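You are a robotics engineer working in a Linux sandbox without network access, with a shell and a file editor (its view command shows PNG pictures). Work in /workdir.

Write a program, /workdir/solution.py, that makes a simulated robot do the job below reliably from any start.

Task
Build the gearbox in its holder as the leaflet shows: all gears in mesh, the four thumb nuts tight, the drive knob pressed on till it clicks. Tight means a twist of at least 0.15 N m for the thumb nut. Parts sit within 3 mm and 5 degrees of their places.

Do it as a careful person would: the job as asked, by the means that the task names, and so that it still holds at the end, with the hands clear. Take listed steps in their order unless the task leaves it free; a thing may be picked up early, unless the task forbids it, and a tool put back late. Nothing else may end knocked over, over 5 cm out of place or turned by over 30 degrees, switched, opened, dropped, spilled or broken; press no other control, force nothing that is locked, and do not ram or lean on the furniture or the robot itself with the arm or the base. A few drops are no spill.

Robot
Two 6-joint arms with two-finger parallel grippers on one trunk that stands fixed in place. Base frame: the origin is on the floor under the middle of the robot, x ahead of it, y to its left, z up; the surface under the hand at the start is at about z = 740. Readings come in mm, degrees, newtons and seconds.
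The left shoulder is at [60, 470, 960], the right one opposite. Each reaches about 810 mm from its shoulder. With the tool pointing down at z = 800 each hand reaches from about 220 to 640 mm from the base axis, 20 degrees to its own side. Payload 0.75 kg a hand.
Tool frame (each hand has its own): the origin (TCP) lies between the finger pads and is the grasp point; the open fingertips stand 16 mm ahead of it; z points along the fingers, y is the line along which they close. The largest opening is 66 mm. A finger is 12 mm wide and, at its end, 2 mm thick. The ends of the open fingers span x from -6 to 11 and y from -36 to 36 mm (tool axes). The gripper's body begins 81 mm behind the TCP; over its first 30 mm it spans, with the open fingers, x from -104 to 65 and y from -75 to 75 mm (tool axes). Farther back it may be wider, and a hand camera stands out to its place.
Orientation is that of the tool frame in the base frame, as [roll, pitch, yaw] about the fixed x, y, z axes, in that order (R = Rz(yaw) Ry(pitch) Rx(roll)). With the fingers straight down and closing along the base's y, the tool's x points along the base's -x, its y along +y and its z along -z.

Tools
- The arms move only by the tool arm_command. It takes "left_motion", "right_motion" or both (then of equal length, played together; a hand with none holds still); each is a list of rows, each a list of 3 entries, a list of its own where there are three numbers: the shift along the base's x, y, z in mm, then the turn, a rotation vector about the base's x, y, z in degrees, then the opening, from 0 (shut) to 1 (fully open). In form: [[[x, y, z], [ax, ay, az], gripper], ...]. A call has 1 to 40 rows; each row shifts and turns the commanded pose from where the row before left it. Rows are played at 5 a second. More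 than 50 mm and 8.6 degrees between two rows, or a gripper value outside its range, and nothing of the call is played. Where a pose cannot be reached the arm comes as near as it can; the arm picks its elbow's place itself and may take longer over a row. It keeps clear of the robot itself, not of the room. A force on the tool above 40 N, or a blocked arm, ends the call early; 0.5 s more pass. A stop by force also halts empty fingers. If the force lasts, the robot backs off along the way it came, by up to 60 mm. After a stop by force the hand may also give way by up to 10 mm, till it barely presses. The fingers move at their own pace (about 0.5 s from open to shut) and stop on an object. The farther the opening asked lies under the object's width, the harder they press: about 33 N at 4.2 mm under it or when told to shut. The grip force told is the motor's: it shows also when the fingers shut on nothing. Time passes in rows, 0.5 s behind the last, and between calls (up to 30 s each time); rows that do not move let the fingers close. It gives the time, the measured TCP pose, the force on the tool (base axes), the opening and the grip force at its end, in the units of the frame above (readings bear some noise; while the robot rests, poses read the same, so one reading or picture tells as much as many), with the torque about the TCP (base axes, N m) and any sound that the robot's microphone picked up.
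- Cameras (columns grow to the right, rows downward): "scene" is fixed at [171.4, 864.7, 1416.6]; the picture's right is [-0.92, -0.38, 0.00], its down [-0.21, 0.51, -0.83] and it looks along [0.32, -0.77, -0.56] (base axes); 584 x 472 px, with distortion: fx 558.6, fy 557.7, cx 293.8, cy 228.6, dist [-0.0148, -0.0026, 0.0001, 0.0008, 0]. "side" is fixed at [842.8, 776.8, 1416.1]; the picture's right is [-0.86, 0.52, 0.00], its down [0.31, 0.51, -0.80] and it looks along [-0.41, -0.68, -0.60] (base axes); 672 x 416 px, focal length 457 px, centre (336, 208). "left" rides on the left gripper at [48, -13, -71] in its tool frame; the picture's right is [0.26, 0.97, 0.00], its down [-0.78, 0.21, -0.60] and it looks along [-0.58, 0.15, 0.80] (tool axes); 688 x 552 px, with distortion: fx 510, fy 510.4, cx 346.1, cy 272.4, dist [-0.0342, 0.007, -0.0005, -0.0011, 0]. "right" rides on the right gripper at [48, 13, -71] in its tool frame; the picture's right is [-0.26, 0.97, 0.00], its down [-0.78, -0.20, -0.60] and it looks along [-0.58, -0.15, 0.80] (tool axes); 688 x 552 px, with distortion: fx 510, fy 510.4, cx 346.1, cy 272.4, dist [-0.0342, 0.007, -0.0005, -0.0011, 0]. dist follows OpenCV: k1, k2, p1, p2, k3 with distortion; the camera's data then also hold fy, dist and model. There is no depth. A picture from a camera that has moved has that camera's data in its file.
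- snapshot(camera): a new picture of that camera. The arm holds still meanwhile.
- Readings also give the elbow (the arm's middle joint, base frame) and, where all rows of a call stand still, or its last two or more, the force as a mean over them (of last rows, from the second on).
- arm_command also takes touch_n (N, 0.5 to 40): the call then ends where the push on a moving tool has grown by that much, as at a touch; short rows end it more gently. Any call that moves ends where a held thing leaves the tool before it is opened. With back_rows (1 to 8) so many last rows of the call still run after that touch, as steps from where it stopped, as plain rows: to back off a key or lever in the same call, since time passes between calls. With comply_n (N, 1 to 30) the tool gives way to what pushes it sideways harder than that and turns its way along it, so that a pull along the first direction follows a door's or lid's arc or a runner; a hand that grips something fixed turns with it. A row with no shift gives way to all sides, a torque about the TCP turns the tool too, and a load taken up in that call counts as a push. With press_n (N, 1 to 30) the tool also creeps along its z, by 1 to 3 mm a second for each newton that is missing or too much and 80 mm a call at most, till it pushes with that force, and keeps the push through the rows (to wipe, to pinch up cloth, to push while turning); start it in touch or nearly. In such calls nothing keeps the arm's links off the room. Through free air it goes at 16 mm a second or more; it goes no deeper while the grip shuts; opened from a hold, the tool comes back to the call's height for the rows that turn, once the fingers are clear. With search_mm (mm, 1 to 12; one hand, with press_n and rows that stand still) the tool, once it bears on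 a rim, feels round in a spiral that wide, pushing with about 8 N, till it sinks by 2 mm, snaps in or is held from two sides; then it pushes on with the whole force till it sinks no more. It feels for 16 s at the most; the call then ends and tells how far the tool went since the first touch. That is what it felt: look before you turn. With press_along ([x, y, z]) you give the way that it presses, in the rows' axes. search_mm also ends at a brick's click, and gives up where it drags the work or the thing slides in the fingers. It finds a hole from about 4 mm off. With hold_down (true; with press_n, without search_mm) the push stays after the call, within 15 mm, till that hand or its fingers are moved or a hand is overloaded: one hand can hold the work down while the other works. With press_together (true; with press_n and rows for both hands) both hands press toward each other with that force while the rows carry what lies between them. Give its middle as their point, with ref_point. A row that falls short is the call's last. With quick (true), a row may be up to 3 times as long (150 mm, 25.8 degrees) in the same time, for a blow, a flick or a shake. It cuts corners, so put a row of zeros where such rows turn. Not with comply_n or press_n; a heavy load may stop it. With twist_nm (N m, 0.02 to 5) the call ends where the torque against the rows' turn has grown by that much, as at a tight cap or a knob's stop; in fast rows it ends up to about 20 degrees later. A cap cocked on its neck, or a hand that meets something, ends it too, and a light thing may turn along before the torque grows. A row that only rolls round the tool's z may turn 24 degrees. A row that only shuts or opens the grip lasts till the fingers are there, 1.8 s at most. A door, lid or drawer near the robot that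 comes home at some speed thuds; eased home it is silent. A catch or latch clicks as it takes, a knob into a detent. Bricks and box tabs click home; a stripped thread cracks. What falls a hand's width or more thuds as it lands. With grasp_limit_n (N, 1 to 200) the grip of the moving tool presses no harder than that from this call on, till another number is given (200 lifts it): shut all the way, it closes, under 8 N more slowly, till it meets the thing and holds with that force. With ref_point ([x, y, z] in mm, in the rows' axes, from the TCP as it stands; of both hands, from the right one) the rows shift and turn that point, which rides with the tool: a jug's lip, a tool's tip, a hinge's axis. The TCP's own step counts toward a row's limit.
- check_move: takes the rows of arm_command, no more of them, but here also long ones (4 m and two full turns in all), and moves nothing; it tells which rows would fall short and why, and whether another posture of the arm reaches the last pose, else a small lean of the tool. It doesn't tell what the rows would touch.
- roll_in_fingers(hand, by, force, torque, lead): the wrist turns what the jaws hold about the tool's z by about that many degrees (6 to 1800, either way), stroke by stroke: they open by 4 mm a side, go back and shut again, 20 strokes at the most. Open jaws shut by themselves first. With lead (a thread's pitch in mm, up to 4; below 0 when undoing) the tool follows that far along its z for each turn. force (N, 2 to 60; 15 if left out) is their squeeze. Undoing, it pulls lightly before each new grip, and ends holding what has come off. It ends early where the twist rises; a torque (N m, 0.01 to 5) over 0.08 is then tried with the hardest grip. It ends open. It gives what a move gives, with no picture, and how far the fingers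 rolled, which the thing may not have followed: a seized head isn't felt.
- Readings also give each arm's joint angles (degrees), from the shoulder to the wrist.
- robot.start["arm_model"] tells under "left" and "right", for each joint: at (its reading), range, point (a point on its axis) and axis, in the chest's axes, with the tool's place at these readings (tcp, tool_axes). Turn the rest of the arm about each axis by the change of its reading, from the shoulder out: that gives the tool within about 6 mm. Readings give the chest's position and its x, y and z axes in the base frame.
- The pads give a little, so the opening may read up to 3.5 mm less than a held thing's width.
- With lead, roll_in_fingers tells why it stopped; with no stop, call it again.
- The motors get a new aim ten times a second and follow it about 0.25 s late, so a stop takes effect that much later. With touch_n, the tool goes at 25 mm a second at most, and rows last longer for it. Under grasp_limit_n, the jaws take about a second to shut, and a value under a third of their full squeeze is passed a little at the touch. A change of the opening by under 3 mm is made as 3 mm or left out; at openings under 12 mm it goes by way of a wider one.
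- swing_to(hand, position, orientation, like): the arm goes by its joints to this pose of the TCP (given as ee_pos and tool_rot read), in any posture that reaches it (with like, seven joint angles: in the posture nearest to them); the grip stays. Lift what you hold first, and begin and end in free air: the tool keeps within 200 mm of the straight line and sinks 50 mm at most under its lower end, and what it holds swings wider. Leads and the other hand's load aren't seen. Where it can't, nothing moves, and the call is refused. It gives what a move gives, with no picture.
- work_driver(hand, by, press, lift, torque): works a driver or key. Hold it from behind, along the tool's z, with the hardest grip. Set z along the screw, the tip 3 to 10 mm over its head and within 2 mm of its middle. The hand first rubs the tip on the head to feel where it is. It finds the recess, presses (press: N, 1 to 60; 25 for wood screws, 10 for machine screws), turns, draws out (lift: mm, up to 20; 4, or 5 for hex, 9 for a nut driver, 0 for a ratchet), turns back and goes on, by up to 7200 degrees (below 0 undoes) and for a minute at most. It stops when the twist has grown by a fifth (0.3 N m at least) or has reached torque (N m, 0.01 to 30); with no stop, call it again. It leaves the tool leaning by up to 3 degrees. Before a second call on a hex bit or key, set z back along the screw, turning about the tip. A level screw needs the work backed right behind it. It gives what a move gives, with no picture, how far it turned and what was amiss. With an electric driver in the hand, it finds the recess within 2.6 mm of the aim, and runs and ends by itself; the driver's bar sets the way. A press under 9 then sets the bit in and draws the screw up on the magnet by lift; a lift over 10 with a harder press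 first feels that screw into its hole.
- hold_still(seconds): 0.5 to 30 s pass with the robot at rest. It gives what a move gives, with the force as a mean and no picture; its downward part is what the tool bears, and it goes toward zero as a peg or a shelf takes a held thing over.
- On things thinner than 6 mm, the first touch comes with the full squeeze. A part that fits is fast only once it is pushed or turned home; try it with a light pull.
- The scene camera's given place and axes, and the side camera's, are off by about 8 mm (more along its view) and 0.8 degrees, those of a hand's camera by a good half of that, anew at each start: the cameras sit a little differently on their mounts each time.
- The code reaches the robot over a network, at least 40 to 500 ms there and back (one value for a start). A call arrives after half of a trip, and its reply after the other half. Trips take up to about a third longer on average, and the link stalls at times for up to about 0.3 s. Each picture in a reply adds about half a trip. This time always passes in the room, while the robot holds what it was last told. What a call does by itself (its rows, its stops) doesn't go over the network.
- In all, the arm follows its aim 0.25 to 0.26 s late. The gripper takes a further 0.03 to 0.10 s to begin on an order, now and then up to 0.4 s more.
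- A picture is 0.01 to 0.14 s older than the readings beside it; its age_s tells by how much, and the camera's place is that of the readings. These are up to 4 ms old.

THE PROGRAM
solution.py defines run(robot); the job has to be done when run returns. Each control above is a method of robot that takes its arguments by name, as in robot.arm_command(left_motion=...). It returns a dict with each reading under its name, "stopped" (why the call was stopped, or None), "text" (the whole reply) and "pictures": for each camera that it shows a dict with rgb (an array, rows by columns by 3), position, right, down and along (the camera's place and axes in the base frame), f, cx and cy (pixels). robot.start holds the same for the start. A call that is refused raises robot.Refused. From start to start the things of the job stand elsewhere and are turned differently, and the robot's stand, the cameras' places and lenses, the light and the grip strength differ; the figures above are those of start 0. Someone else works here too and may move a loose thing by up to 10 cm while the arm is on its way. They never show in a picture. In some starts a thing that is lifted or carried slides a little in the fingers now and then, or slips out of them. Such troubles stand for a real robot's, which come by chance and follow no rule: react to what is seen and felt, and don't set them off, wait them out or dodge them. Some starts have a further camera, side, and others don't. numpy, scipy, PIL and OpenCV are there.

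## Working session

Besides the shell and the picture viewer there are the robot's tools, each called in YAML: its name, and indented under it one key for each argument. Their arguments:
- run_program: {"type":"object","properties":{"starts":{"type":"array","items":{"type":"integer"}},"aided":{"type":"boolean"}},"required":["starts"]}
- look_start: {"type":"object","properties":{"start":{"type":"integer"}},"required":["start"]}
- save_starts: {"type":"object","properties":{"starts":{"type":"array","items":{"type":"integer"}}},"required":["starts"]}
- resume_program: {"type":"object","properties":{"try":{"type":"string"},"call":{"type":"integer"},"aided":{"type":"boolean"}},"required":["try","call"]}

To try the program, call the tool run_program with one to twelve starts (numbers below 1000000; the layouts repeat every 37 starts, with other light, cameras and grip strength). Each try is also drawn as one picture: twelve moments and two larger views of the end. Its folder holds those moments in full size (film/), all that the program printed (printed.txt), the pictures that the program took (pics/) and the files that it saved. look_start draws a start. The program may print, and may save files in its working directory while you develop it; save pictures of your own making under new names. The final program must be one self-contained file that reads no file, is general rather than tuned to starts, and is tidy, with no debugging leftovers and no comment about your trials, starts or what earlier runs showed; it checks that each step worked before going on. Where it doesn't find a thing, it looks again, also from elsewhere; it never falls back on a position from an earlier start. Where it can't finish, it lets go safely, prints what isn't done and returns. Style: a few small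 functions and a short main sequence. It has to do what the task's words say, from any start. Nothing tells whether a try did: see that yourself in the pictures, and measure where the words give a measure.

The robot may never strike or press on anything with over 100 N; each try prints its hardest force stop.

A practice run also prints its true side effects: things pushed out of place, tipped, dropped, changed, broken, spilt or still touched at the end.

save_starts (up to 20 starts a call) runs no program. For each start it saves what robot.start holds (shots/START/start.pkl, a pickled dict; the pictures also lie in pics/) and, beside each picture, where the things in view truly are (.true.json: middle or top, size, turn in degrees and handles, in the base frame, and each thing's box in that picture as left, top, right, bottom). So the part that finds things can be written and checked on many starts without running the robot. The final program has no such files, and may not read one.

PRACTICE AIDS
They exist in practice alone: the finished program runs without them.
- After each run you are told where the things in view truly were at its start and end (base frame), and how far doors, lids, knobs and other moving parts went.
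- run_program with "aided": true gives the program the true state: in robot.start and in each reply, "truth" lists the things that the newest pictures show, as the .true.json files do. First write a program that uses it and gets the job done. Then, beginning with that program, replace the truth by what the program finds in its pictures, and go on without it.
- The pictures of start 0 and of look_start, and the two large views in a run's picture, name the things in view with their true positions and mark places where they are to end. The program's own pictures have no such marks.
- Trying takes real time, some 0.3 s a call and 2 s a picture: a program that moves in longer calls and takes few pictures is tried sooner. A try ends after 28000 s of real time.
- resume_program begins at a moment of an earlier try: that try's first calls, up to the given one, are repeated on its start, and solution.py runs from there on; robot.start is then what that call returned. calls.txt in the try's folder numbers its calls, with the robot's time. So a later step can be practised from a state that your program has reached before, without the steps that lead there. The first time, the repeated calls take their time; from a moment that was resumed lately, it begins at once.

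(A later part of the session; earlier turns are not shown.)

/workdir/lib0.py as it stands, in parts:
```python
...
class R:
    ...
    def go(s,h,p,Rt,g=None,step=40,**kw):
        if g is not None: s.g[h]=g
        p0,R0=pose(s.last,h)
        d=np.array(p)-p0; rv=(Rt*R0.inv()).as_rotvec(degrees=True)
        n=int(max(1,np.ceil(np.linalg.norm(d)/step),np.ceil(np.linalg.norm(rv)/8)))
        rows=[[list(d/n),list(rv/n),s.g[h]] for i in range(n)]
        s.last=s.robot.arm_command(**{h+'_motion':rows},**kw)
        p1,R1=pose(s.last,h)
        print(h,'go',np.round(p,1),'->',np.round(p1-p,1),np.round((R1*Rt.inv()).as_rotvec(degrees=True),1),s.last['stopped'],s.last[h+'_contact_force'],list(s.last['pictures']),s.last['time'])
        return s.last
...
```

View /workdir/pics/m2.png

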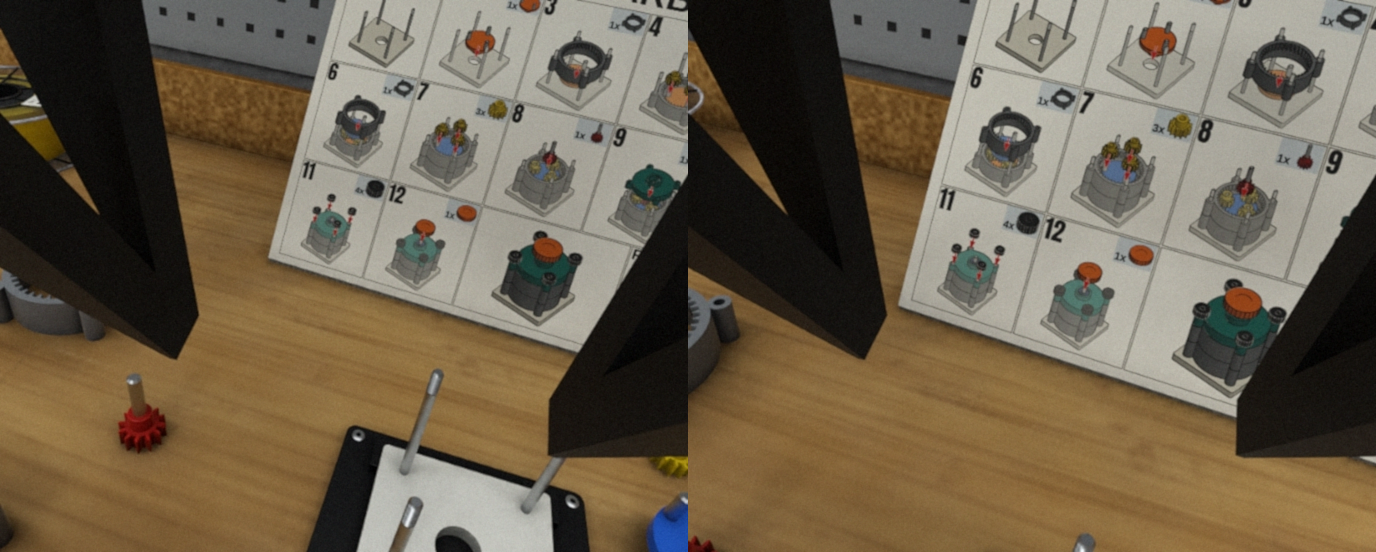

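View /workdir/pics/m3.png

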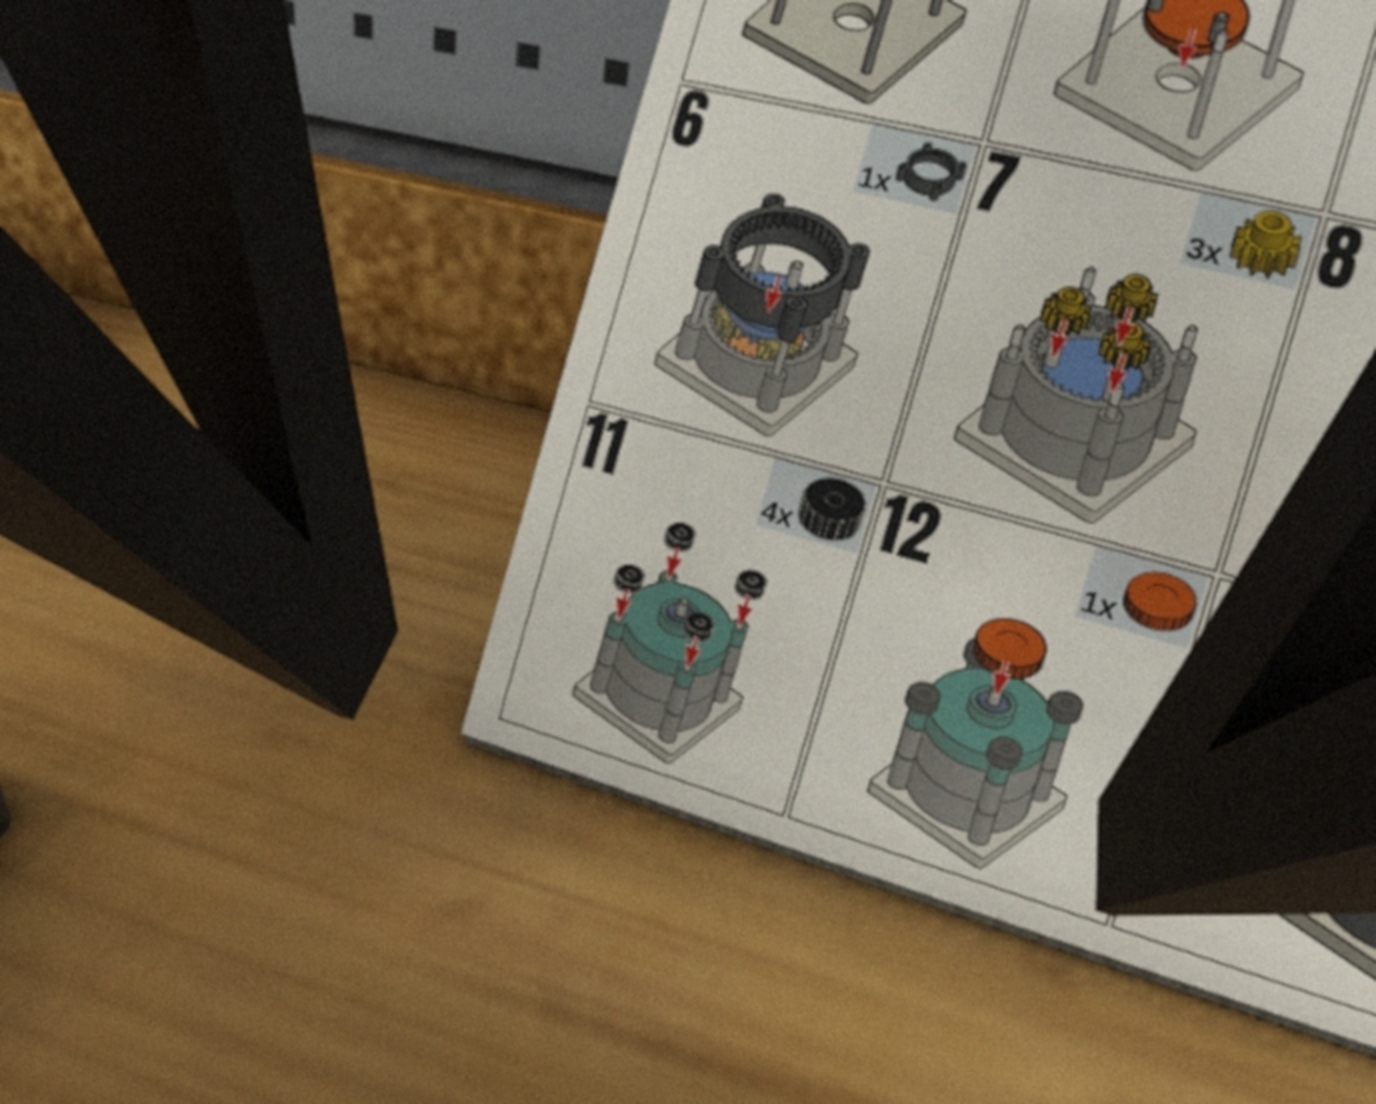

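```bash
cd /workdir; cat > holders.py <<'E'
import pickle,numpy as np,cv2
def ray(p,uv):
    K=np.array([[p['f'],0,p['cx']],[0,p.get('fy',p['f']),p['cy']],[0,0,1]])
    n=cv2.undistortPoints(np.array(uv,float).reshape(-1,1,2),K,np.array(p.get('dist',np.zeros(5)),float)).reshape(-1,2)
    return n[:,:1]*p['right']+n[:,1:]*p['down']+p['along']
def proj(p,X):
    K=np.array([[p['f'],0,p['cx']],[0,p.get('fy',p['f']),p['cy']],[0,0,1]])
    R=np.array([p['right'],p['down'],p['along']])
    c=(np.array(X,float).reshape(-1,3)-p['position'])@R.T
    return cv2.projectPoints(c,np.zeros(3),np.zeros(3),K,np.array(p.get('dist',np.zeros(5)),float))[0].reshape(-1,2)
def top(p,z,x0,x1,y0,y1,res):
    xs=np.arange(x1,x0,-res); ys=np.arange(y1,y0,-res)
    X,Y=np.meshgrid(xs,ys,indexing='ij')
    uv=proj(p,np.c_[X.ravel(),Y.ravel(),np.full(X.size,z)]).reshape(*X.shape,2).astype(np.float32)
    return cv2.remap(p['rgb'],uv[...,0],uv[...,1],cv2.INTER_LINEAR)
if __name__=='__main__':
    ims=[]
    for i in range(37):
        s=pickle.load(open(f'shots/{i}/start.pkl','rb'))
        im=top(s['pictures']['side'],752,380,680,-150,150,1.5).copy()
        cv2.putText(im,str(i),(2,15),0,.5,(255,255,255))
        cv2.drawMarker(im,(100,100),(255,0,0))
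        ims.append(im)
    ims+= [ims[0]*0]*3
    W=np.vstack([np.hstack(ims[j*8:j*8+8]) for j in range(5)])
    cv2.imwrite('pics/m4.png',W[...,::-1])
E
python3 holders.py
```

```text
(no output)
```

View /workdir/pics/m4.png

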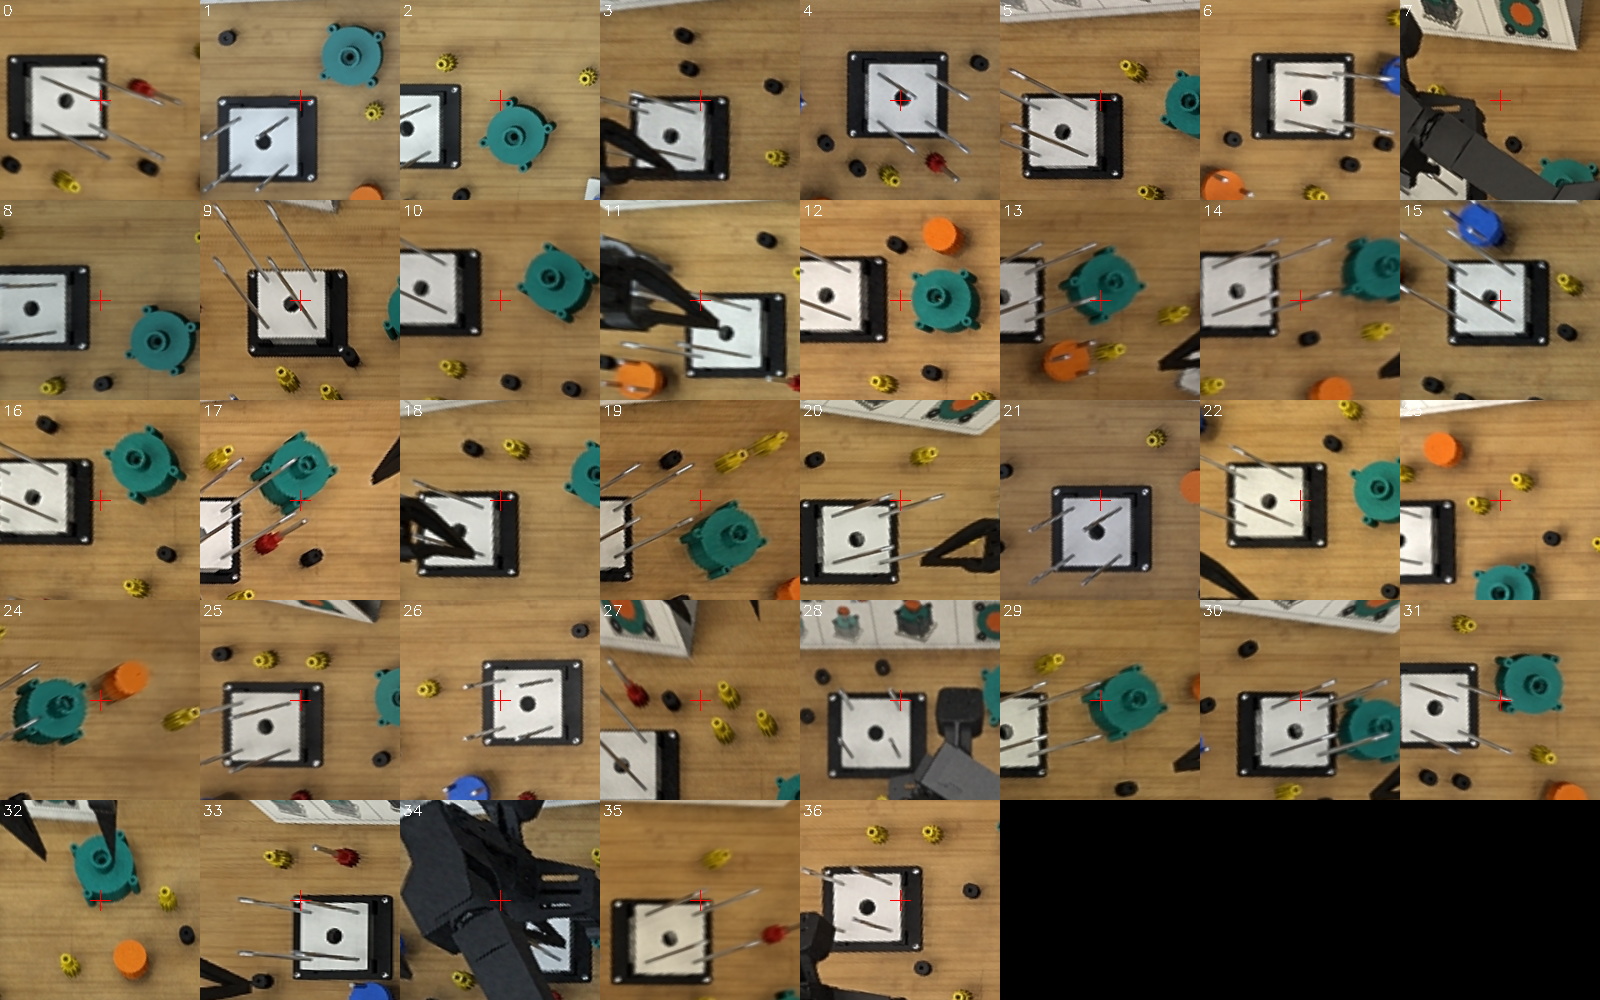

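```bash
cd /workdir; cat > lib0.py <<'E'
import numpy as np, pickle, time
from scipy.spatial.transform import Rotation as Rot
SH={'left':np.array([60,470,960.]),'right':np.array([60,-470,960.])}
def pose(r,h):
    return np.array(r[h+'_ee_pos'],float), Rot.from_euler('xyz',r[h+'_tool_rot'],degrees=True)
DOWN=Rot.from_euler('xyz',[180,0,180],degrees=True)
def ori(yaw=0,pitch=0,roll=0):
    return Rot.from_euler('z',yaw,degrees=True)*Rot.from_euler('y',-pitch,degrees=True)*DOWN*Rot.from_euler('z',roll,degrees=True)
def azim(h,p):
    d=np.array(p)-SH[h]; return np.degrees(np.arctan2(d[1],d[0]))
def reach(h,p,R): return np.linalg.norm(np.array(p)-200*R.apply([0,0,1])-SH[h])
CAM={'left':(np.array([48,-13,-71.]),np.array([-.58,.15,.8])),'right':(np.array([48,13,-71.]),np.array([-.58,-.15,.8]))}
def look(h,X,dist,R,off=(0,0,0)):
    c,a=CAM[h]; return np.array(X)-R.apply(c+dist*a+np.array(off))
class R:
    def __init__(s,robot):
        s.robot=robot; s.last=robot.start; s.g={'left':1,'right':1}; s.log=[]
        s.cmd={h:pose(s.last,h) for h in SH}; s.quiet=False
    def go(s,h,p,Rt,g=None,step=30,**kw):
        if g is not None: s.g[h]=g
        p0,R0=s.cmd[h]
        d=np.array(p)-p0; rv=(Rt*R0.inv()).as_rotvec(degrees=True)
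        n=int(max(1,np.ceil(np.linalg.norm(d)/step),np.ceil(np.linalg.norm(rv)/7)))
        rows=[[list(d/n),list(rv/n),s.g[h]] for i in range(n)]
        t=time.time()
        s.last=s.robot.arm_command(**{h+'_motion':rows},**kw)
        s.cmd[h]=(np.array(p,float),Rt)
        p1,R1=pose(s.last,h)
        if not s.quiet: print(h,'go',np.round(p,1),'r%.0f'%reach(h,p,Rt),'->',np.round(p1-p,1),np.round((R1*Rt.inv()).as_rotvec(degrees=True),1),s.last['stopped'],s.last[h+'_contact_force'],s.last['time'],'%.2f'%(time.time()-t))
        return s.last
    def snap(s,c,tag=''):
        r=s.robot.snapshot(camera=c); s.log.append(dict(tag=tag,cam=c,pic=r['pictures'][c],rd={k:v for k,v in s.last.items() if k not in('pictures','text')},truth=r.get('truth'))); return r
E
cat > exp2.py <<'E'
def run(robot):
    r=R(robot); t0=time.time()
    h='left'
    p=np.array([450,100,900.]); Q=ori(azim(h,p),20)
    r.go(h,p,Q)
    for ax in range(3):
        for sg in (1,-1):
            for i in range(5):
                p=p+np.eye(3)[ax]*sg*1.5; r.go(h,p,Q)
    r.quiet=True
    a=r.snap('left'); print(a.keys()); print(a['text'])
    h='right'
    for X,yaw,pit in [([790,-60,840],20,30),([790,-30,890],20,35)]:
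        Q=ori(yaw,pit); r.go(h,look(h,X,260,Q),Q); r.snap(h,'leaf')
    things={'middle':([562,-127,765],'right'),'planet':([575,-273,750],'right'),'cover':([621,-366,753],'right'),'knob':([520,-330,750],'right'),'bearing':([396,-232,759],'right'),
      'output':([396,133,763],'left'),'ring':([432,262,755],'left'),'sun':([543,192,766],'left'),'nut':([467,109,747],'left')}
    for n,(X,h) in things.items():
        for pit,d,dy in [(-20,170,0),(5,175,25),(25,190,-20)]:
            Q=ori(azim(h,X)+dy,pit); p=look(h,X,d,Q)
            p[2]=max(p[2],825)
            while reach(h,p,Q)>595: p[:2]-=(p-SH[h])[:2]*0.01
            r.go(h,p,Q); r.snap(h,n)
    print('real',time.time()-t0)
    pickle.dump(r.log,open('log.pkl','wb'))
E
cat lib0.py exp2.py > solution.py
```

```text
(no output)
```

run_program:
  starts: [6]
  aided: true

```text
start 6: the program ran to its end; ended at 101 s after 90 calls; force stops 0; side effects: none; picture: runs/005_start6/film.png
truly, at the start (base frame, mm): output carrier middle [396.0, 133.0, 763.0], turned 60.0 degrees; middle carrier middle [562.0, -127.0, 764.0], turned -45.0 degrees; sun gear middle [543.0, 192.0, 766.0], turned -41.0 degrees; ring gear middle [432.0, 262.0, 755.0], turned 85.0 degrees; planet gear middle [575.0, -273.0, 750.0], turned 47.0 degrees; planet gear middle [384.0, -14.0, 750.0], turned 78.0 degrees; planet gear middle [415.0, -324.0, 750.0], turned 77.0 degrees; ring gear middle [635.0, 311.0, 755.0], turned -171.0 degrees; planet gear middle [646.0, -138.0, 750.0], turned 125.0 degrees; planet gear middle [343.0, -344.0, 750.0], turned 75.0 degrees; planet gear middle [327.0, -18.0, 750.0], turned -99.0 degrees; gearbox cover middle [621.0, -366.0, 753.0], turned -108.0 degrees; ball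 bearing middle [396.0, -232.0, 759.0], turned -64.0 degrees; thumb nut middle [430.0, -65.0, 747.0], turned -21.0 degrees; thumb nut middle [467.0, 109.0, 747.0], turned -161.0 degrees; thumb nut middle [329.0, 41.0, 747.0], turned -78.0 degrees
truly, at the end (base frame, mm): output carrier middle [396.0, 133.0, 763.0], turned 60.0 degrees; middle carrier middle [562.0, -127.0, 764.0], turned -45.0 degrees; sun gear middle [543.0, 192.0, 766.0], turned -41.0 degrees; ring gear middle [432.0, 262.0, 755.0], turned 85.0 degrees; planet gear middle [575.0, -273.0, 750.0], turned 47.0 degrees; planet gear middle [384.0, -14.0, 750.0], turned 78.0 degrees; planet gear middle [415.0, -324.0, 750.0], turned 77.0 degrees; ring gear middle [635.0, 311.0, 755.0], turned -171.0 degrees; planet gear middle [646.0, -138.0, 750.0], turned 125.0 degrees; planet gear middle [343.0, -344.0, 750.0], turned 75.0 degrees; planet gear middle [327.0, -18.0, 750.0], turned -99.0 degrees; gearbox cover middle [621.0, -366.0, 753.0], turned -108.0 degrees; ball bearing middle [396.0, -232.0, 759.0], turned -64.0 degrees; thumb nut middle [430.0, -65.0, 747.0], turned -21.0 degrees; thumb nut middle [467.0, 109.0, 747.0], turned -161.0 degrees; thumb nut middle [329.0, 41.0, 747.0], turned -78.0 degrees
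489 -> [-0.7  1.1  2.5] [-0.5  0.9 -0.5] None [2.0, -0.6, 1.9] 8.5 0.87
left go [453. 100. 900.] r488 -> [0.5 1.3 2. ] [-0.5  0.9 -0.4] None [2.8, -2.6, 0.7] 9.4 0.91
left go [451.5 100.  900. ] r487 -> [ 0.4  1.9 -0.9] [-0.3  1.1 -0.4] None [3.9, -2.5, 1.9] 10.2 0.87
left go [450. 100. 900.] r486 -> [-0.2  1.3 -2. ] [-0.3  1.4 -0.4] None [3.5, -3.9, 1.2] 11.2 1.01
left go [450.  101.5 900. ] r485 -> [-0.7  0.6 -3.4] [-0.1  1.4 -0.4] None [4.0, -3.8, 1.1] 12.1 1.65
left go [450. 103. 900.] r484 -> [-1.8 -0.2 -5.1] [ 0.   1.5 -0.5] None [5.2, -5.3, 0.3] 13.0 1.02
left go [450.  104.5 900. ] r483 -> [-2.  -0.7 -6.1] [ 0.1  1.6 -0.6] None [5.2, -4.3, 0.5] 13.9 0.84
left go [450. 106. 900.] r482 -> [-2.7  0.6 -9.4] [ 0.4  1.9 -0.6] None [5.2, -6.0, 0.1] 14.7 1.00
left go [450.  107.5 900. ] r481 -> [ -2.9   0.7 -10.9] [ 0.4  1.9 -0.6] None [4.6, -6.0, -1.5] 15.6 0.98
left go [450. 106. 900.] r482 -> [ -2.9   2.4 -10.9] [ 0.4  1.9 -0.5] None [2.8, -1.8, -1.8] 16.5 0.88
left go [450.  104.5 900. ] r483 -> [ -2.8   3.8 -10.6] [ 0.4  1.9 -0.5] None [0.2, 0.1, -2.0] 17.4 1.51
left go [450. 103. 900.] r484 -> [ -3.    5.  -10.2] [ 0.3  2.  -0.4] None [-1.5, 2.6, -3.5] 18.3 0.88
left go [450.  101.5 900. ] r485 -> [-2.6  4.4 -7.9] [ 0.1  1.8 -0.4] None [-3.8, 3.2, -2.8] 19.2 0.82
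left go [450. 100. 900.] r486 -> [-3.2  4.9 -7.6] [ 0.1  1.8 -0.4] None [-3.6, 3.5, -2.7] 20.1 1.13
left go [450.  100.  901.5] r487 -> [-2.5  3.8 -7.1] [ 0.1  1.7 -0.4] None [-4.0, 4.2, -1.4] 20.9 0.78
left go [450. 100. 903.] r487 -> [-2.7  3.3 -8. ] [ 0.1  1.7 -0.4] None [-2.9, 3.7, -2.1] 21.8 0.80
left go [450.  100.  904.5] r488 -> [-2.8  3.2 -9.2] [ 0.1  1.7 -0.4] None [-1.6, 1.9, -2.9] 22.7 1.62
left go [450. 100. 906.] r488 -> [ -3.2   3.5 -10.6] [ 0.3  1.8 -0.4] None [-2.0, 3.2, -3.5] 23.6 1.02
left go [450.  100.  907.5] r488 -> [ -2.8   3.3 -10.4] [ 0.3  1.8 -0.4] None [-2.7, 2.4, -3.0] 24.5 0.92
left go [450. 100. 906.] r488 -> [-2.7  3.1 -8.5] [ 0.3  1.8 -0.4] None [-1.8, 1.8, -1.2] 25.4 1.01
left go [450.  100.  904.5] r488 -> [-2.7  2.8 -6.6] [ 0.2  1.7 -0.4] None [2.3, -3.2, -0.2] 26.4 1.20
left go [450. 100. 903.] r487 -> [-2.   2.4 -4.9] [ 0.   1.5 -0.4] None [2.7, -2.9, -0.1] 27.3 1.17
left go [450.  100.  901.5] r487 -> [-1.3  1.7 -3.1] [-0.1  1.4 -0.4] None [3.9, -3.0, 1.3] 28.2 1.84
left go [450. 100. 900.] r486 -> [-1.2  1.6 -1.6] [-0.2  1.3 -0.4] None [3.2, -3.1, 1.8] 29.1 1.14
dict_keys(['stopped', 'text', 'taken', 'truth', 'pictures'])
taken
real 155.09894013404846
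```

```bash
cd /workdir; head -12 runs/005_start6/printed.txt; python3 - <<'E'
import pickle,cv2,numpy as np
L=pickle.load(open('runs/005_start6/log.pkl','rb'))
print([l['tag'] for l in L])
cv2.imwrite('pics/m5.png',np.hstack([L[i]['pic']['rgb'][::-1,::-1,::-1] for i in (1,2)]))
ims=[L[i]['pic']['rgb'][::-1,::-1,::-1][120:440,180:500] for i in range(3,30)]
W=np.vstack([np.hstack(ims[j::3][:5]) for j in range(3)]); cv2.imwrite('pics/m6.png',W)
W=np.vstack([np.hstack(ims[j::3][5:]) for j in range(3)]); cv2.imwrite('pics/m7.png',W)
E
```

```text
left go [450. 100. 900.] r486 -> [-1.7 -0.5  6.7] [-0.7  0.5 -0.3] None [0.6, -1.2, 3.3] 2.1 2.32
left go [451.5 100.  900. ] r487 -> [-2.4  0.   4.2] [-0.7  0.6 -0.5] None [-3.2, 1.9, 1.3] 3.0 1.07
left go [453. 100. 900.] r488 -> [-3.   0.8  2. ] [-0.5  0.8 -0.5] None [-7.0, 6.3, -0.3] 3.9 1.12
left go [454.5 100.  900. ] r489 -> [-3.3  1.1  2.4] [-0.5  0.8 -0.5] None [-7.6, 6.1, -0.6] 4.8 1.04
left go [456. 100. 900.] r491 -> [-3.2  1.5  2.6] [-0.6  0.9 -0.6] None [-7.2, 5.0, -0.6] 5.9 1.04
left go [457.5 100.  900. ] r492 -> [-3.9  1.2  2.5] [-0.5  0.9 -0.5] None [-7.6, 6.2, -1.3] 6.8 1.75
left go [456. 100. 900.] r491 -> [-2.2  1.1  2.6] [-0.6  0.9 -0.5] None [-4.6, 4.1, 0.3] 7.7 1.00
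left go [454.5 100.  900. ] r489 -> [-0.7  1.1  2.5] [-0.5  0.9 -0.5] None [2.0, -0.6, 1.9] 8.5 0.87
left go [453. 100. 900.] r488 -> [0.5 1.3 2. ] [-0.5  0.9 -0.4] None [2.8, -2.6, 0.7] 9.4 0.91
left go [451.5 100.  900. ] r487 -> [ 0.4  1.9 -0.9] [-0.3  1.1 -0.4] None [3.9, -2.5, 1.9] 10.2 0.87
left go [450. 100. 900.] r486 -> [-0.2  1.3 -2. ] [-0.3  1.4 -0.4] None [3.5, -3.9, 1.2] 11.2 1.01
left go [450.  101.5 900. ] r485 -> [-0.7  0.6 -3.4] [-0.1  1.4 -0.4] None [4.0, -3.8, 1.1] 12.1 1.65
['', 'leaf', 'leaf', 'middle', 'middle', 'middle', 'planet', 'planet', 'planet', 'cover', 'cover', 'cover', 'knob', 'knob', 'knob', 'bearing', 'bearing', 'bearing', 'output', 'output', 'output', 'ring', 'ring', 'ring', 'sun', 'sun', 'sun', 'nut', 'nut', 'nut']
```

View /workdir/pics/m5.png

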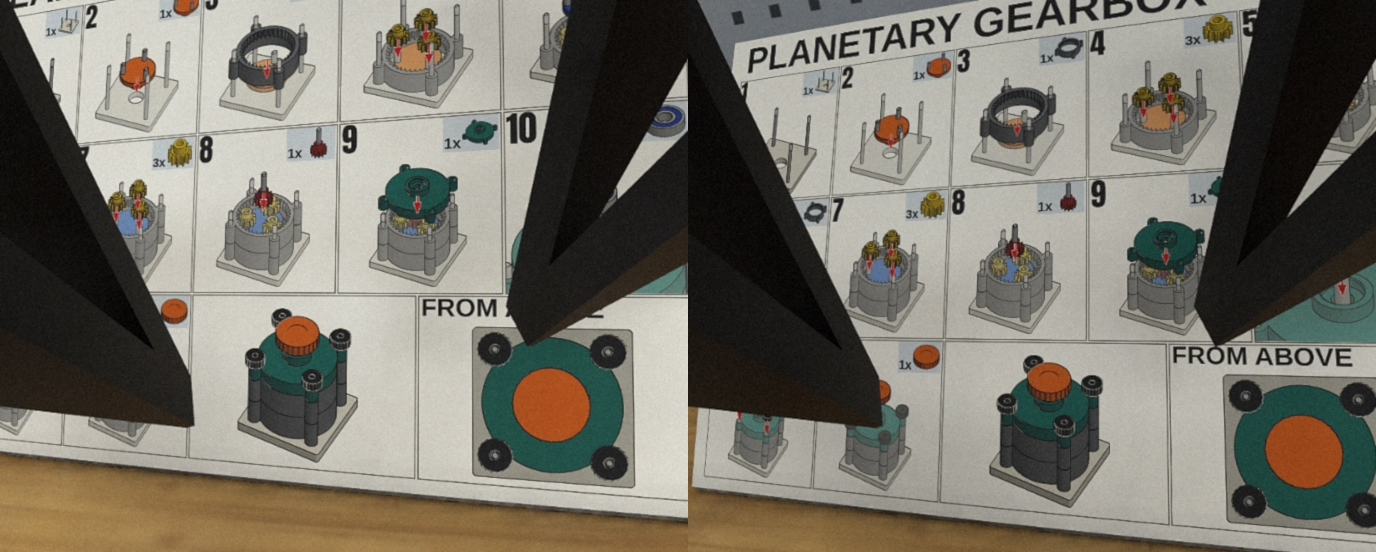

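View /workdir/pics/m6.png

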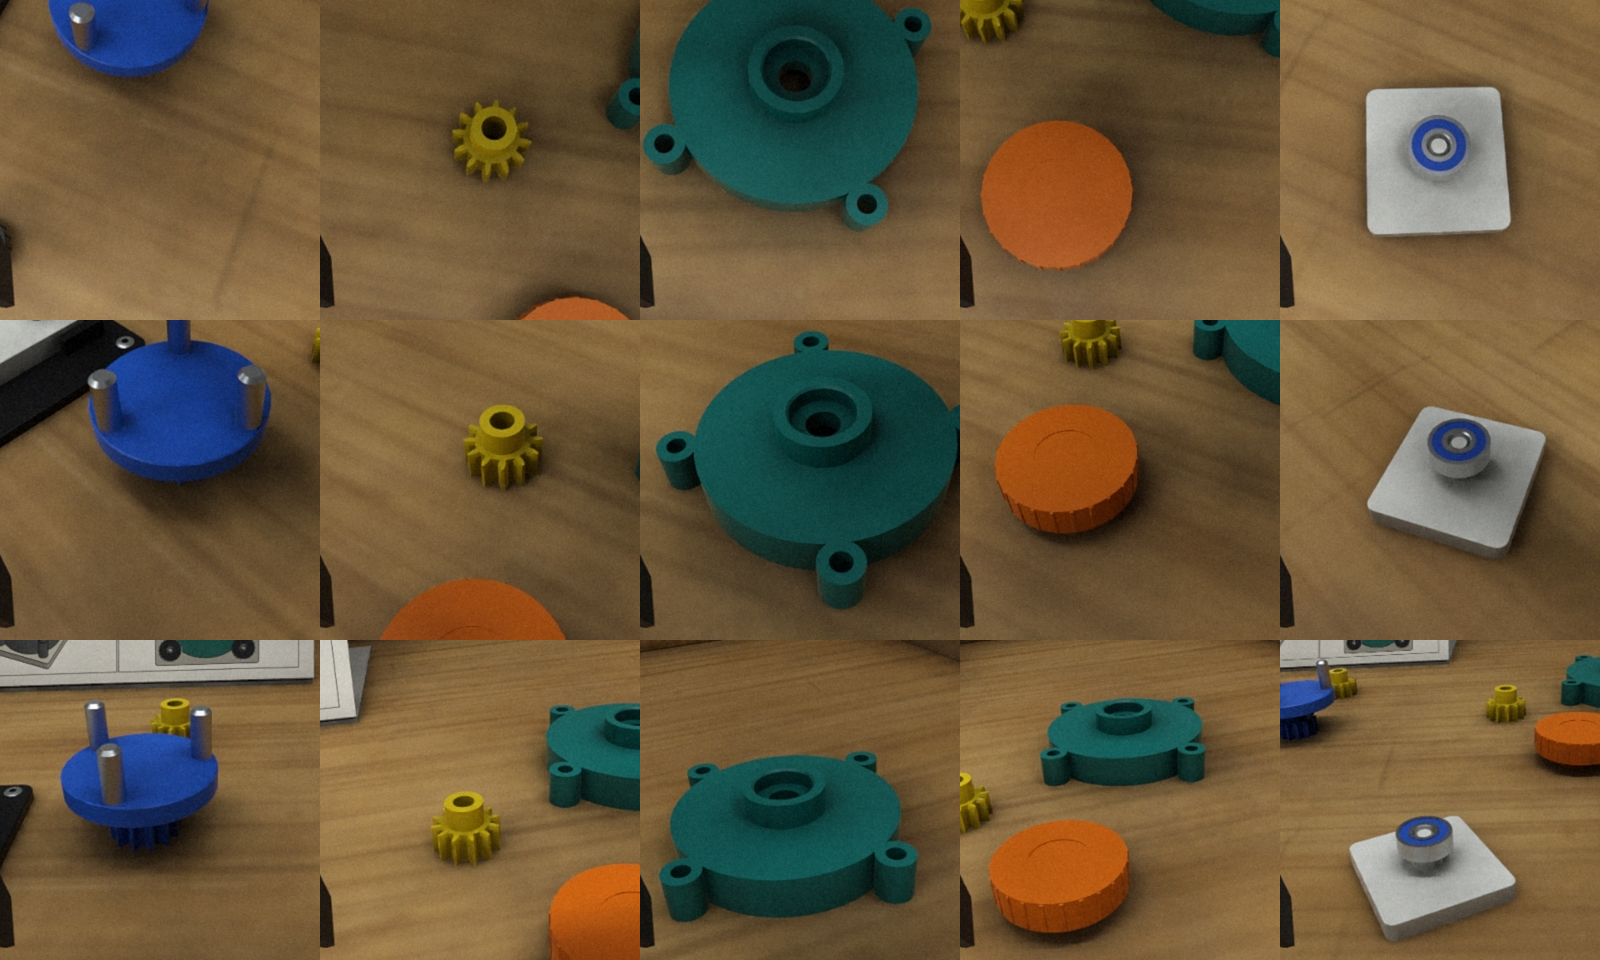

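View /workdir/pics/m7.png

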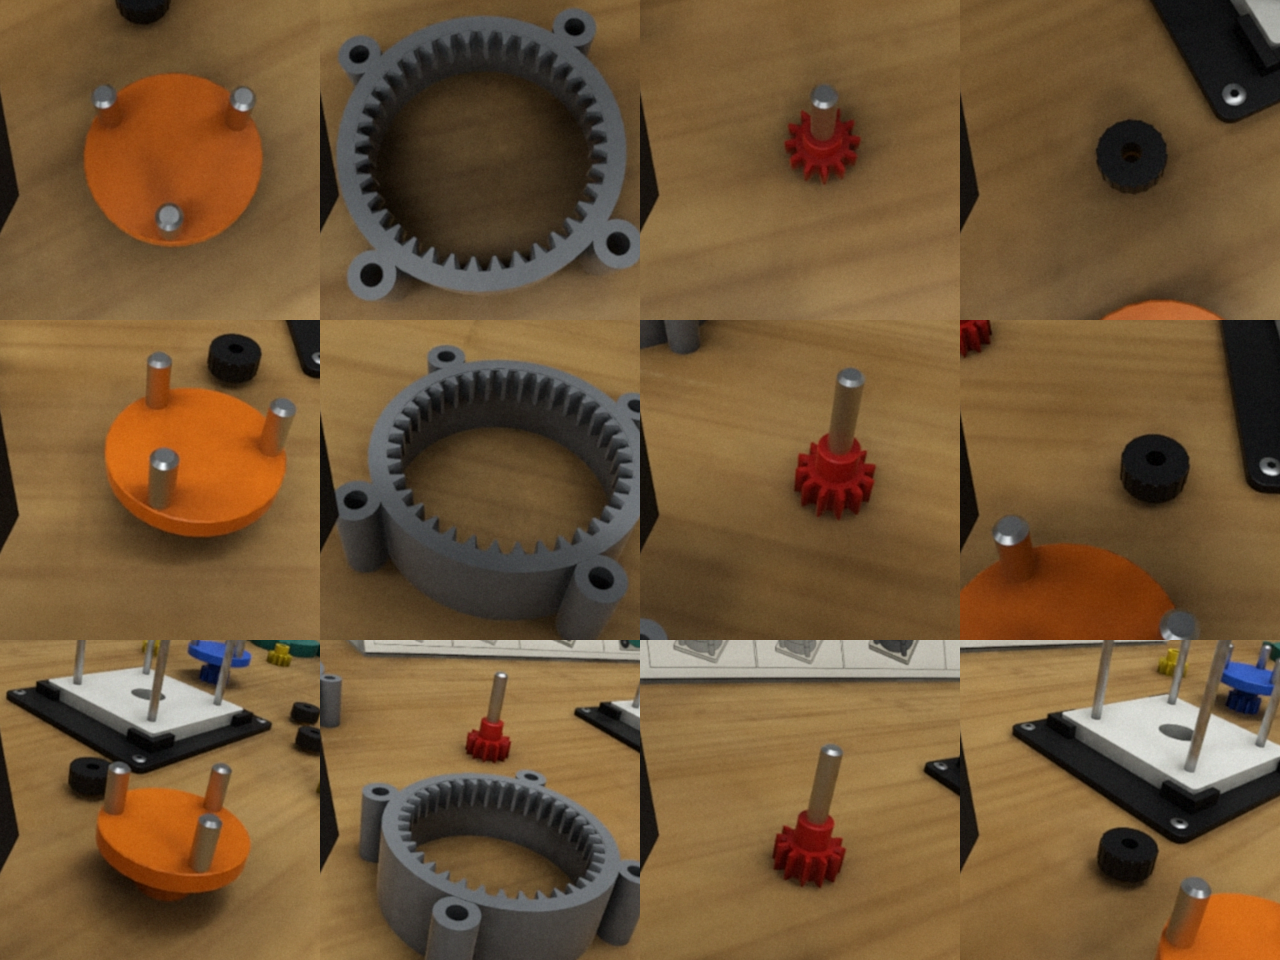

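```bash
cd /workdir; python3 - <<'E'
import pickle
for i in (4,12,27,6): print(i,pickle.load(open(f'shots/{i}/start.pkl','rb'))['left_ee_pos'])
E
cat > exp3.py <<'E'
def run(robot):
    r=R(robot); t0=time.time(); r.quiet=True
    import json
    H=np.array(HOLD[tuple(robot.start['left_ee_pos'])]+[790.])
    park={'left':[330,430,1000],'right':[330,-430,1000]}
    for h in SH: r.go(h,park[h],ori(0,0),step=45)
    rng=np.random.default_rng(1)
    for h in SH:
        for pit,d,dy,ro in [(-15,260,0,0),(0,240,-30,0),(0,240,30,0),(15,220,0,25),(15,220,0,-25),(30,230,-30,0),(30,230,30,0),(35,190,0,0),(20,300,0,0),(0,330,0,60),(0,330,0,-60)]:
            Q=ori(azim(h,H)+dy,pit,ro); p=look(h,H,d,Q)
            p[2]=max(p[2],890)
            while reach(h,p,Q)>590: p[:2]-=(p-SH[h])[:2]*0.01
            r.go(h,p,Q,step=45); r.snap(h,'holder'); r.log[-1]['cmd']=(p,Q.as_matrix())
        if h=='left':
            Q=ori(azim(h,H),22); p=look(h,H,200,Q); p[2]=890
            while reach(h,p,Q)>575: p[:2]-=(p-SH[h])[:2]*0.01
            r.go(h,p,Q)
            t=Q.apply([0,1,0])
            for dd,rv in [(t*5,0),(t*5,0),(t*-3,0),(t*-3,0),(t*-3,0),(t*-3,0),(t*-3,0),(t*10,0),([0,0,15],0),([0,0,-15],0),([0,0,0],5),([0,0,0],-2),([0,0,0],-2),([0,0,0],-2),([0,0,0],-2)]:
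                p=p+dd; Q=Rot.from_euler('z',rv,degrees=True)*Q
                r.go(h,p,Q); r.snap(h,'small'); r.log[-1]['cmd']=(p,Q.as_matrix())
        r.go(h,park[h],ori(0,0),step=45)
    print('real',time.time()-t0,r.last['time'])
    pickle.dump(r.log,open('log.pkl','wb'))
E
python3 - <<'E'
import pickle
H={4:[532,0],12:[536,110],27:[430,118]}
d={tuple(pickle.load(open(f'/workdir/shots/{i}/start.pkl','rb'))['left_ee_pos']):v for i,v in H.items()}
open('/workdir/solution.py','w').write(open('/workdir/lib0.py').read()+f'HOLD={d}\n'+open('/workdir/exp3.py').read())
E
```

```text
4 [339.7, 101.9, 1043.6]
12 [324.1, 143.6, 1022.3]
27 [346.9, 72.8, 1022.6]
6 [340.8, 96.2, 1015.9]
```

run_program:
  starts: [4,12,27]

```text
start 4: the program ran to its end; ended at 104 s after 79 calls; force stops 0; side effects: none; picture: runs/006_start4/film.png
truly, at the start (base frame, mm): output carrier middle [357.0, 121.0, 763.0], turned 8.0 degrees; middle carrier middle [531.0, 184.0, 764.0], turned -49.0 degrees; sun gear middle [430.0, -55.0, 766.0], turned -73.0 degrees; ring gear middle [371.0, 338.0, 755.0], turned 59.0 degrees; planet gear middle [352.0, -66.0, 750.0], turned -82.0 degrees; planet gear middle [410.0, 14.0, 750.0], turned 166.0 degrees; planet gear middle [343.0, -5.0, 750.0], turned 57.0 degrees; ring gear middle [536.0, 299.0, 755.0], turned 95.0 degrees; planet gear middle [666.0, -246.0, 750.0], turned 80.0 degrees; planet gear middle [573.0, -190.0, 750.0], turned -82.0 degrees; planet gear middle [343.0, -237.0, 750.0], turned -136.0 degrees; gearbox cover middle [477.0, -218.0, 753.0], turned -104.0 degrees; ball bearing middle [384.0, -374.0, 759.0], turned -127.0 degrees; thumb nut middle [422.0, 63.0, 747.0], turned -115.0 degrees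; thumb nut middle [581.0, -118.0, 747.0], turned -117.0 degrees; thumb nut middle [359.0, -137.0, 747.0], turned -6.0 degrees
truly, at the end (base frame, mm): output carrier middle [357.0, 121.0, 763.0], turned 8.0 degrees; middle carrier middle [531.0, 184.0, 764.0], turned -49.0 degrees; sun gear middle [430.0, -55.0, 766.0], turned -73.0 degrees; ring gear middle [371.0, 338.0, 755.0], turned 59.0 degrees; planet gear middle [352.0, -66.0, 750.0], turned -82.0 degrees; planet gear middle [410.0, 14.0, 750.0], turned 166.0 degrees; planet gear middle [343.0, -5.0, 750.0], turned 57.0 degrees; ring gear middle [536.0, 299.0, 755.0], turned 95.0 degrees; planet gear middle [666.0, -246.0, 750.0], turned 80.0 degrees; planet gear middle [573.0, -190.0, 750.0], turned -82.0 degrees; planet gear middle [343.0, -237.0, 750.0], turned -136.0 degrees; gearbox cover middle [477.0, -218.0, 753.0], turned -104.0 degrees; ball bearing middle [384.0, -374.0, 759.0], turned -127.0 degrees; thumb nut middle [422.0, 63.0, 747.0], turned -115.0 degrees; thumb nut middle [581.0, -118.0, 747.0], turned -117.0 degrees; thumb nut middle [359.0, -137.0, 747.0], turned -6.0 degrees
real 159.16165471076965 103.4

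start 12: the program ran to its end; ended at 77 s after 79 calls; force stops 0; side effects: none; picture: runs/006_start12/film.png
truly, at the start (base frame, mm): output carrier middle [513.0, 438.0, 763.0], turned -53.0 degrees; middle carrier middle [548.0, 226.0, 764.0], turned 138.0 degrees; sun gear middle [678.0, 280.0, 766.0], turned -107.0 degrees; ring gear middle [352.0, 479.0, 755.0], turned 152.0 degrees; planet gear middle [542.0, -325.0, 750.0], turned -76.0 degrees; planet gear middle [400.0, 21.0, 750.0], turned 87.0 degrees; planet gear middle [333.0, -300.0, 750.0], turned -127.0 degrees; ring gear middle [422.0, 289.0, 755.0], turned 165.0 degrees; planet gear middle [375.0, -128.0, 750.0], turned 165.0 degrees; planet gear middle [349.0, 156.0, 750.0], turned -109.0 degrees; planet gear middle [345.0, -8.0, 750.0], turned -174.0 degrees; gearbox cover middle [524.0, -72.0, 753.0], turned -86.0 degrees; ball bearing middle [466.0, -243.0, 759.0], turned -107.0 degrees; thumb nut middle [608.0, 0.0, 747.0], turned 124.0 degrees; thumb nut middle [320.0, 356.0, 747.0], turned 56.0 degrees; thumb nut middle [318.0, 59.0, 747.0], turned 105.0 degrees
truly, at the end (base frame, mm): output carrier middle [513.0, 438.0, 763.0], turned -53.0 degrees; middle carrier middle [548.0, 226.0, 764.0], turned 138.0 degrees; sun gear middle [678.0, 280.0, 766.0], turned -107.0 degrees; ring gear middle [352.0, 479.0, 755.0], turned 152.0 degrees; planet gear middle [542.0, -325.0, 750.0], turned -76.0 degrees; planet gear middle [400.0, 21.0, 750.0], turned 87.0 degrees; planet gear middle [333.0, -300.0, 750.0], turned -127.0 degrees; ring gear middle [422.0, 289.0, 755.0], turned 165.0 degrees; planet gear middle [375.0, -128.0, 750.0], turned 165.0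 degrees; planet gear middle [349.0, 156.0, 750.0], turned -109.0 degrees; planet gear middle [345.0, -8.0, 750.0], turned -174.0 degrees; gearbox cover middle [524.0, -72.0, 753.0], turned -86.0 degrees; ball bearing middle [466.0, -243.0, 759.0], turned -107.0 degrees; thumb nut middle [608.0, 0.0, 747.0], turned 124.0 degrees; thumb nut middle [320.0, 356.0, 747.0], turned 56.0 degrees; thumb nut middle [318.0, 59.0, 747.0], turned 105.0 degrees
real 134.38704228401184 77.3

start 27: the program ran to its end; ended at 95 s after 79 calls; force stops 0; side effects: none; picture: runs/006_start27/film.png
truly, at the start (base frame, mm): output carrier middle [535.0, 228.0, 763.0], turned 138.0 degrees; middle carrier middle [402.0, 256.0, 764.0], turned 32.0 degrees; sun gear middle [543.0, 83.0, 766.0], turned -99.0 degrees; ring gear middle [394.0, 498.0, 755.0], turned 53.0 degrees; planet gear middle [499.0, -111.0, 750.0], turned -110.0 degrees; planet gear middle [495.0, -286.0, 750.0], turned 177.0 degrees; planet gear middle [281.0, -134.0, 750.0], turned 180.0 degrees; ring gear middle [535.0, 357.0, 755.0], turned -88.0 degrees; planet gear middle [487.0, -46.0, 750.0], turned -59.0 degrees; planet gear middle [541.0, -56.0, 750.0], turned -8.0 degrees; planet gear middle [540.0, -233.0, 750.0], turned 98.0 degrees; gearbox cover middle [373.0, -174.0, 753.0], turned 95.0 degrees; ball bearing middle [263.0, -232.0, 759.0], turned -95.0 degrees; thumb nut middle [532.0, 31.0, 747.0], turned 175.0 degrees; thumb nut middle [322.0, 159.0, 747.0], turned -107.0 degrees; thumb nut middle [198.0, -251.0, 747.0], turned -70.0 degrees
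truly, at the end (base frame, mm): output carrier middle [535.0, 228.0, 763.0], turned 138.0 degrees; middle carrier middle [402.0, 256.0, 764.0], turned 32.0 degrees; sun gear middle [543.0, 83.0, 766.0], turned -99.0 degrees; ring gear middle [394.0, 498.0, 755.0], turned 53.0 degrees; planet gear middle [499.0, -111.0, 750.0], turned -110.0 degrees; planet gear middle [495.0, -286.0, 750.0], turned 177.0 degrees; planet gear middle [281.0, -134.0, 750.0], turned 180.0 degrees; ring gear middle [535.0, 357.0, 755.0], turned -88.0 degrees; planet gear middle [487.0, -46.0, 750.0], turned -59.0 degrees; planet gear middle [541.0, -56.0, 750.0], turned -8.0 degrees; planet gear middle [540.0, -233.0, 750.0], turned 98.0 degrees; gearbox cover middle [373.0, -174.0, 753.0], turned 95.0 degrees; ball bearing middle [263.0, -232.0, 759.0], turned -95.0 degrees; thumb nut middle [532.0, 31.0, 747.0], turned 175.0 degrees; thumb nut middle [322.0, 159.0, 747.0], turned -107.0 degrees; thumb nut middle [198.0, -251.0, 747.0], turned -70.0 degrees
real 151.01465964317322 94.9
```

```bash
cd /workdir; python3 - <<'E'
import pickle,cv2,numpy as np
L=pickle.load(open('runs/006_start27/log.pkl','rb'))
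ims=[cv2.resize(L[i]['pic']['rgb'][::-1,::-1,::-1][90:490,130:560],None,fx=1.8,fy=1.8,interpolation=cv2.INTER_CUBIC) for i in (0,7)]
cv2.imwrite('pics/m8.png',np.hstack(ims))
E
```

```text
(no output)
```

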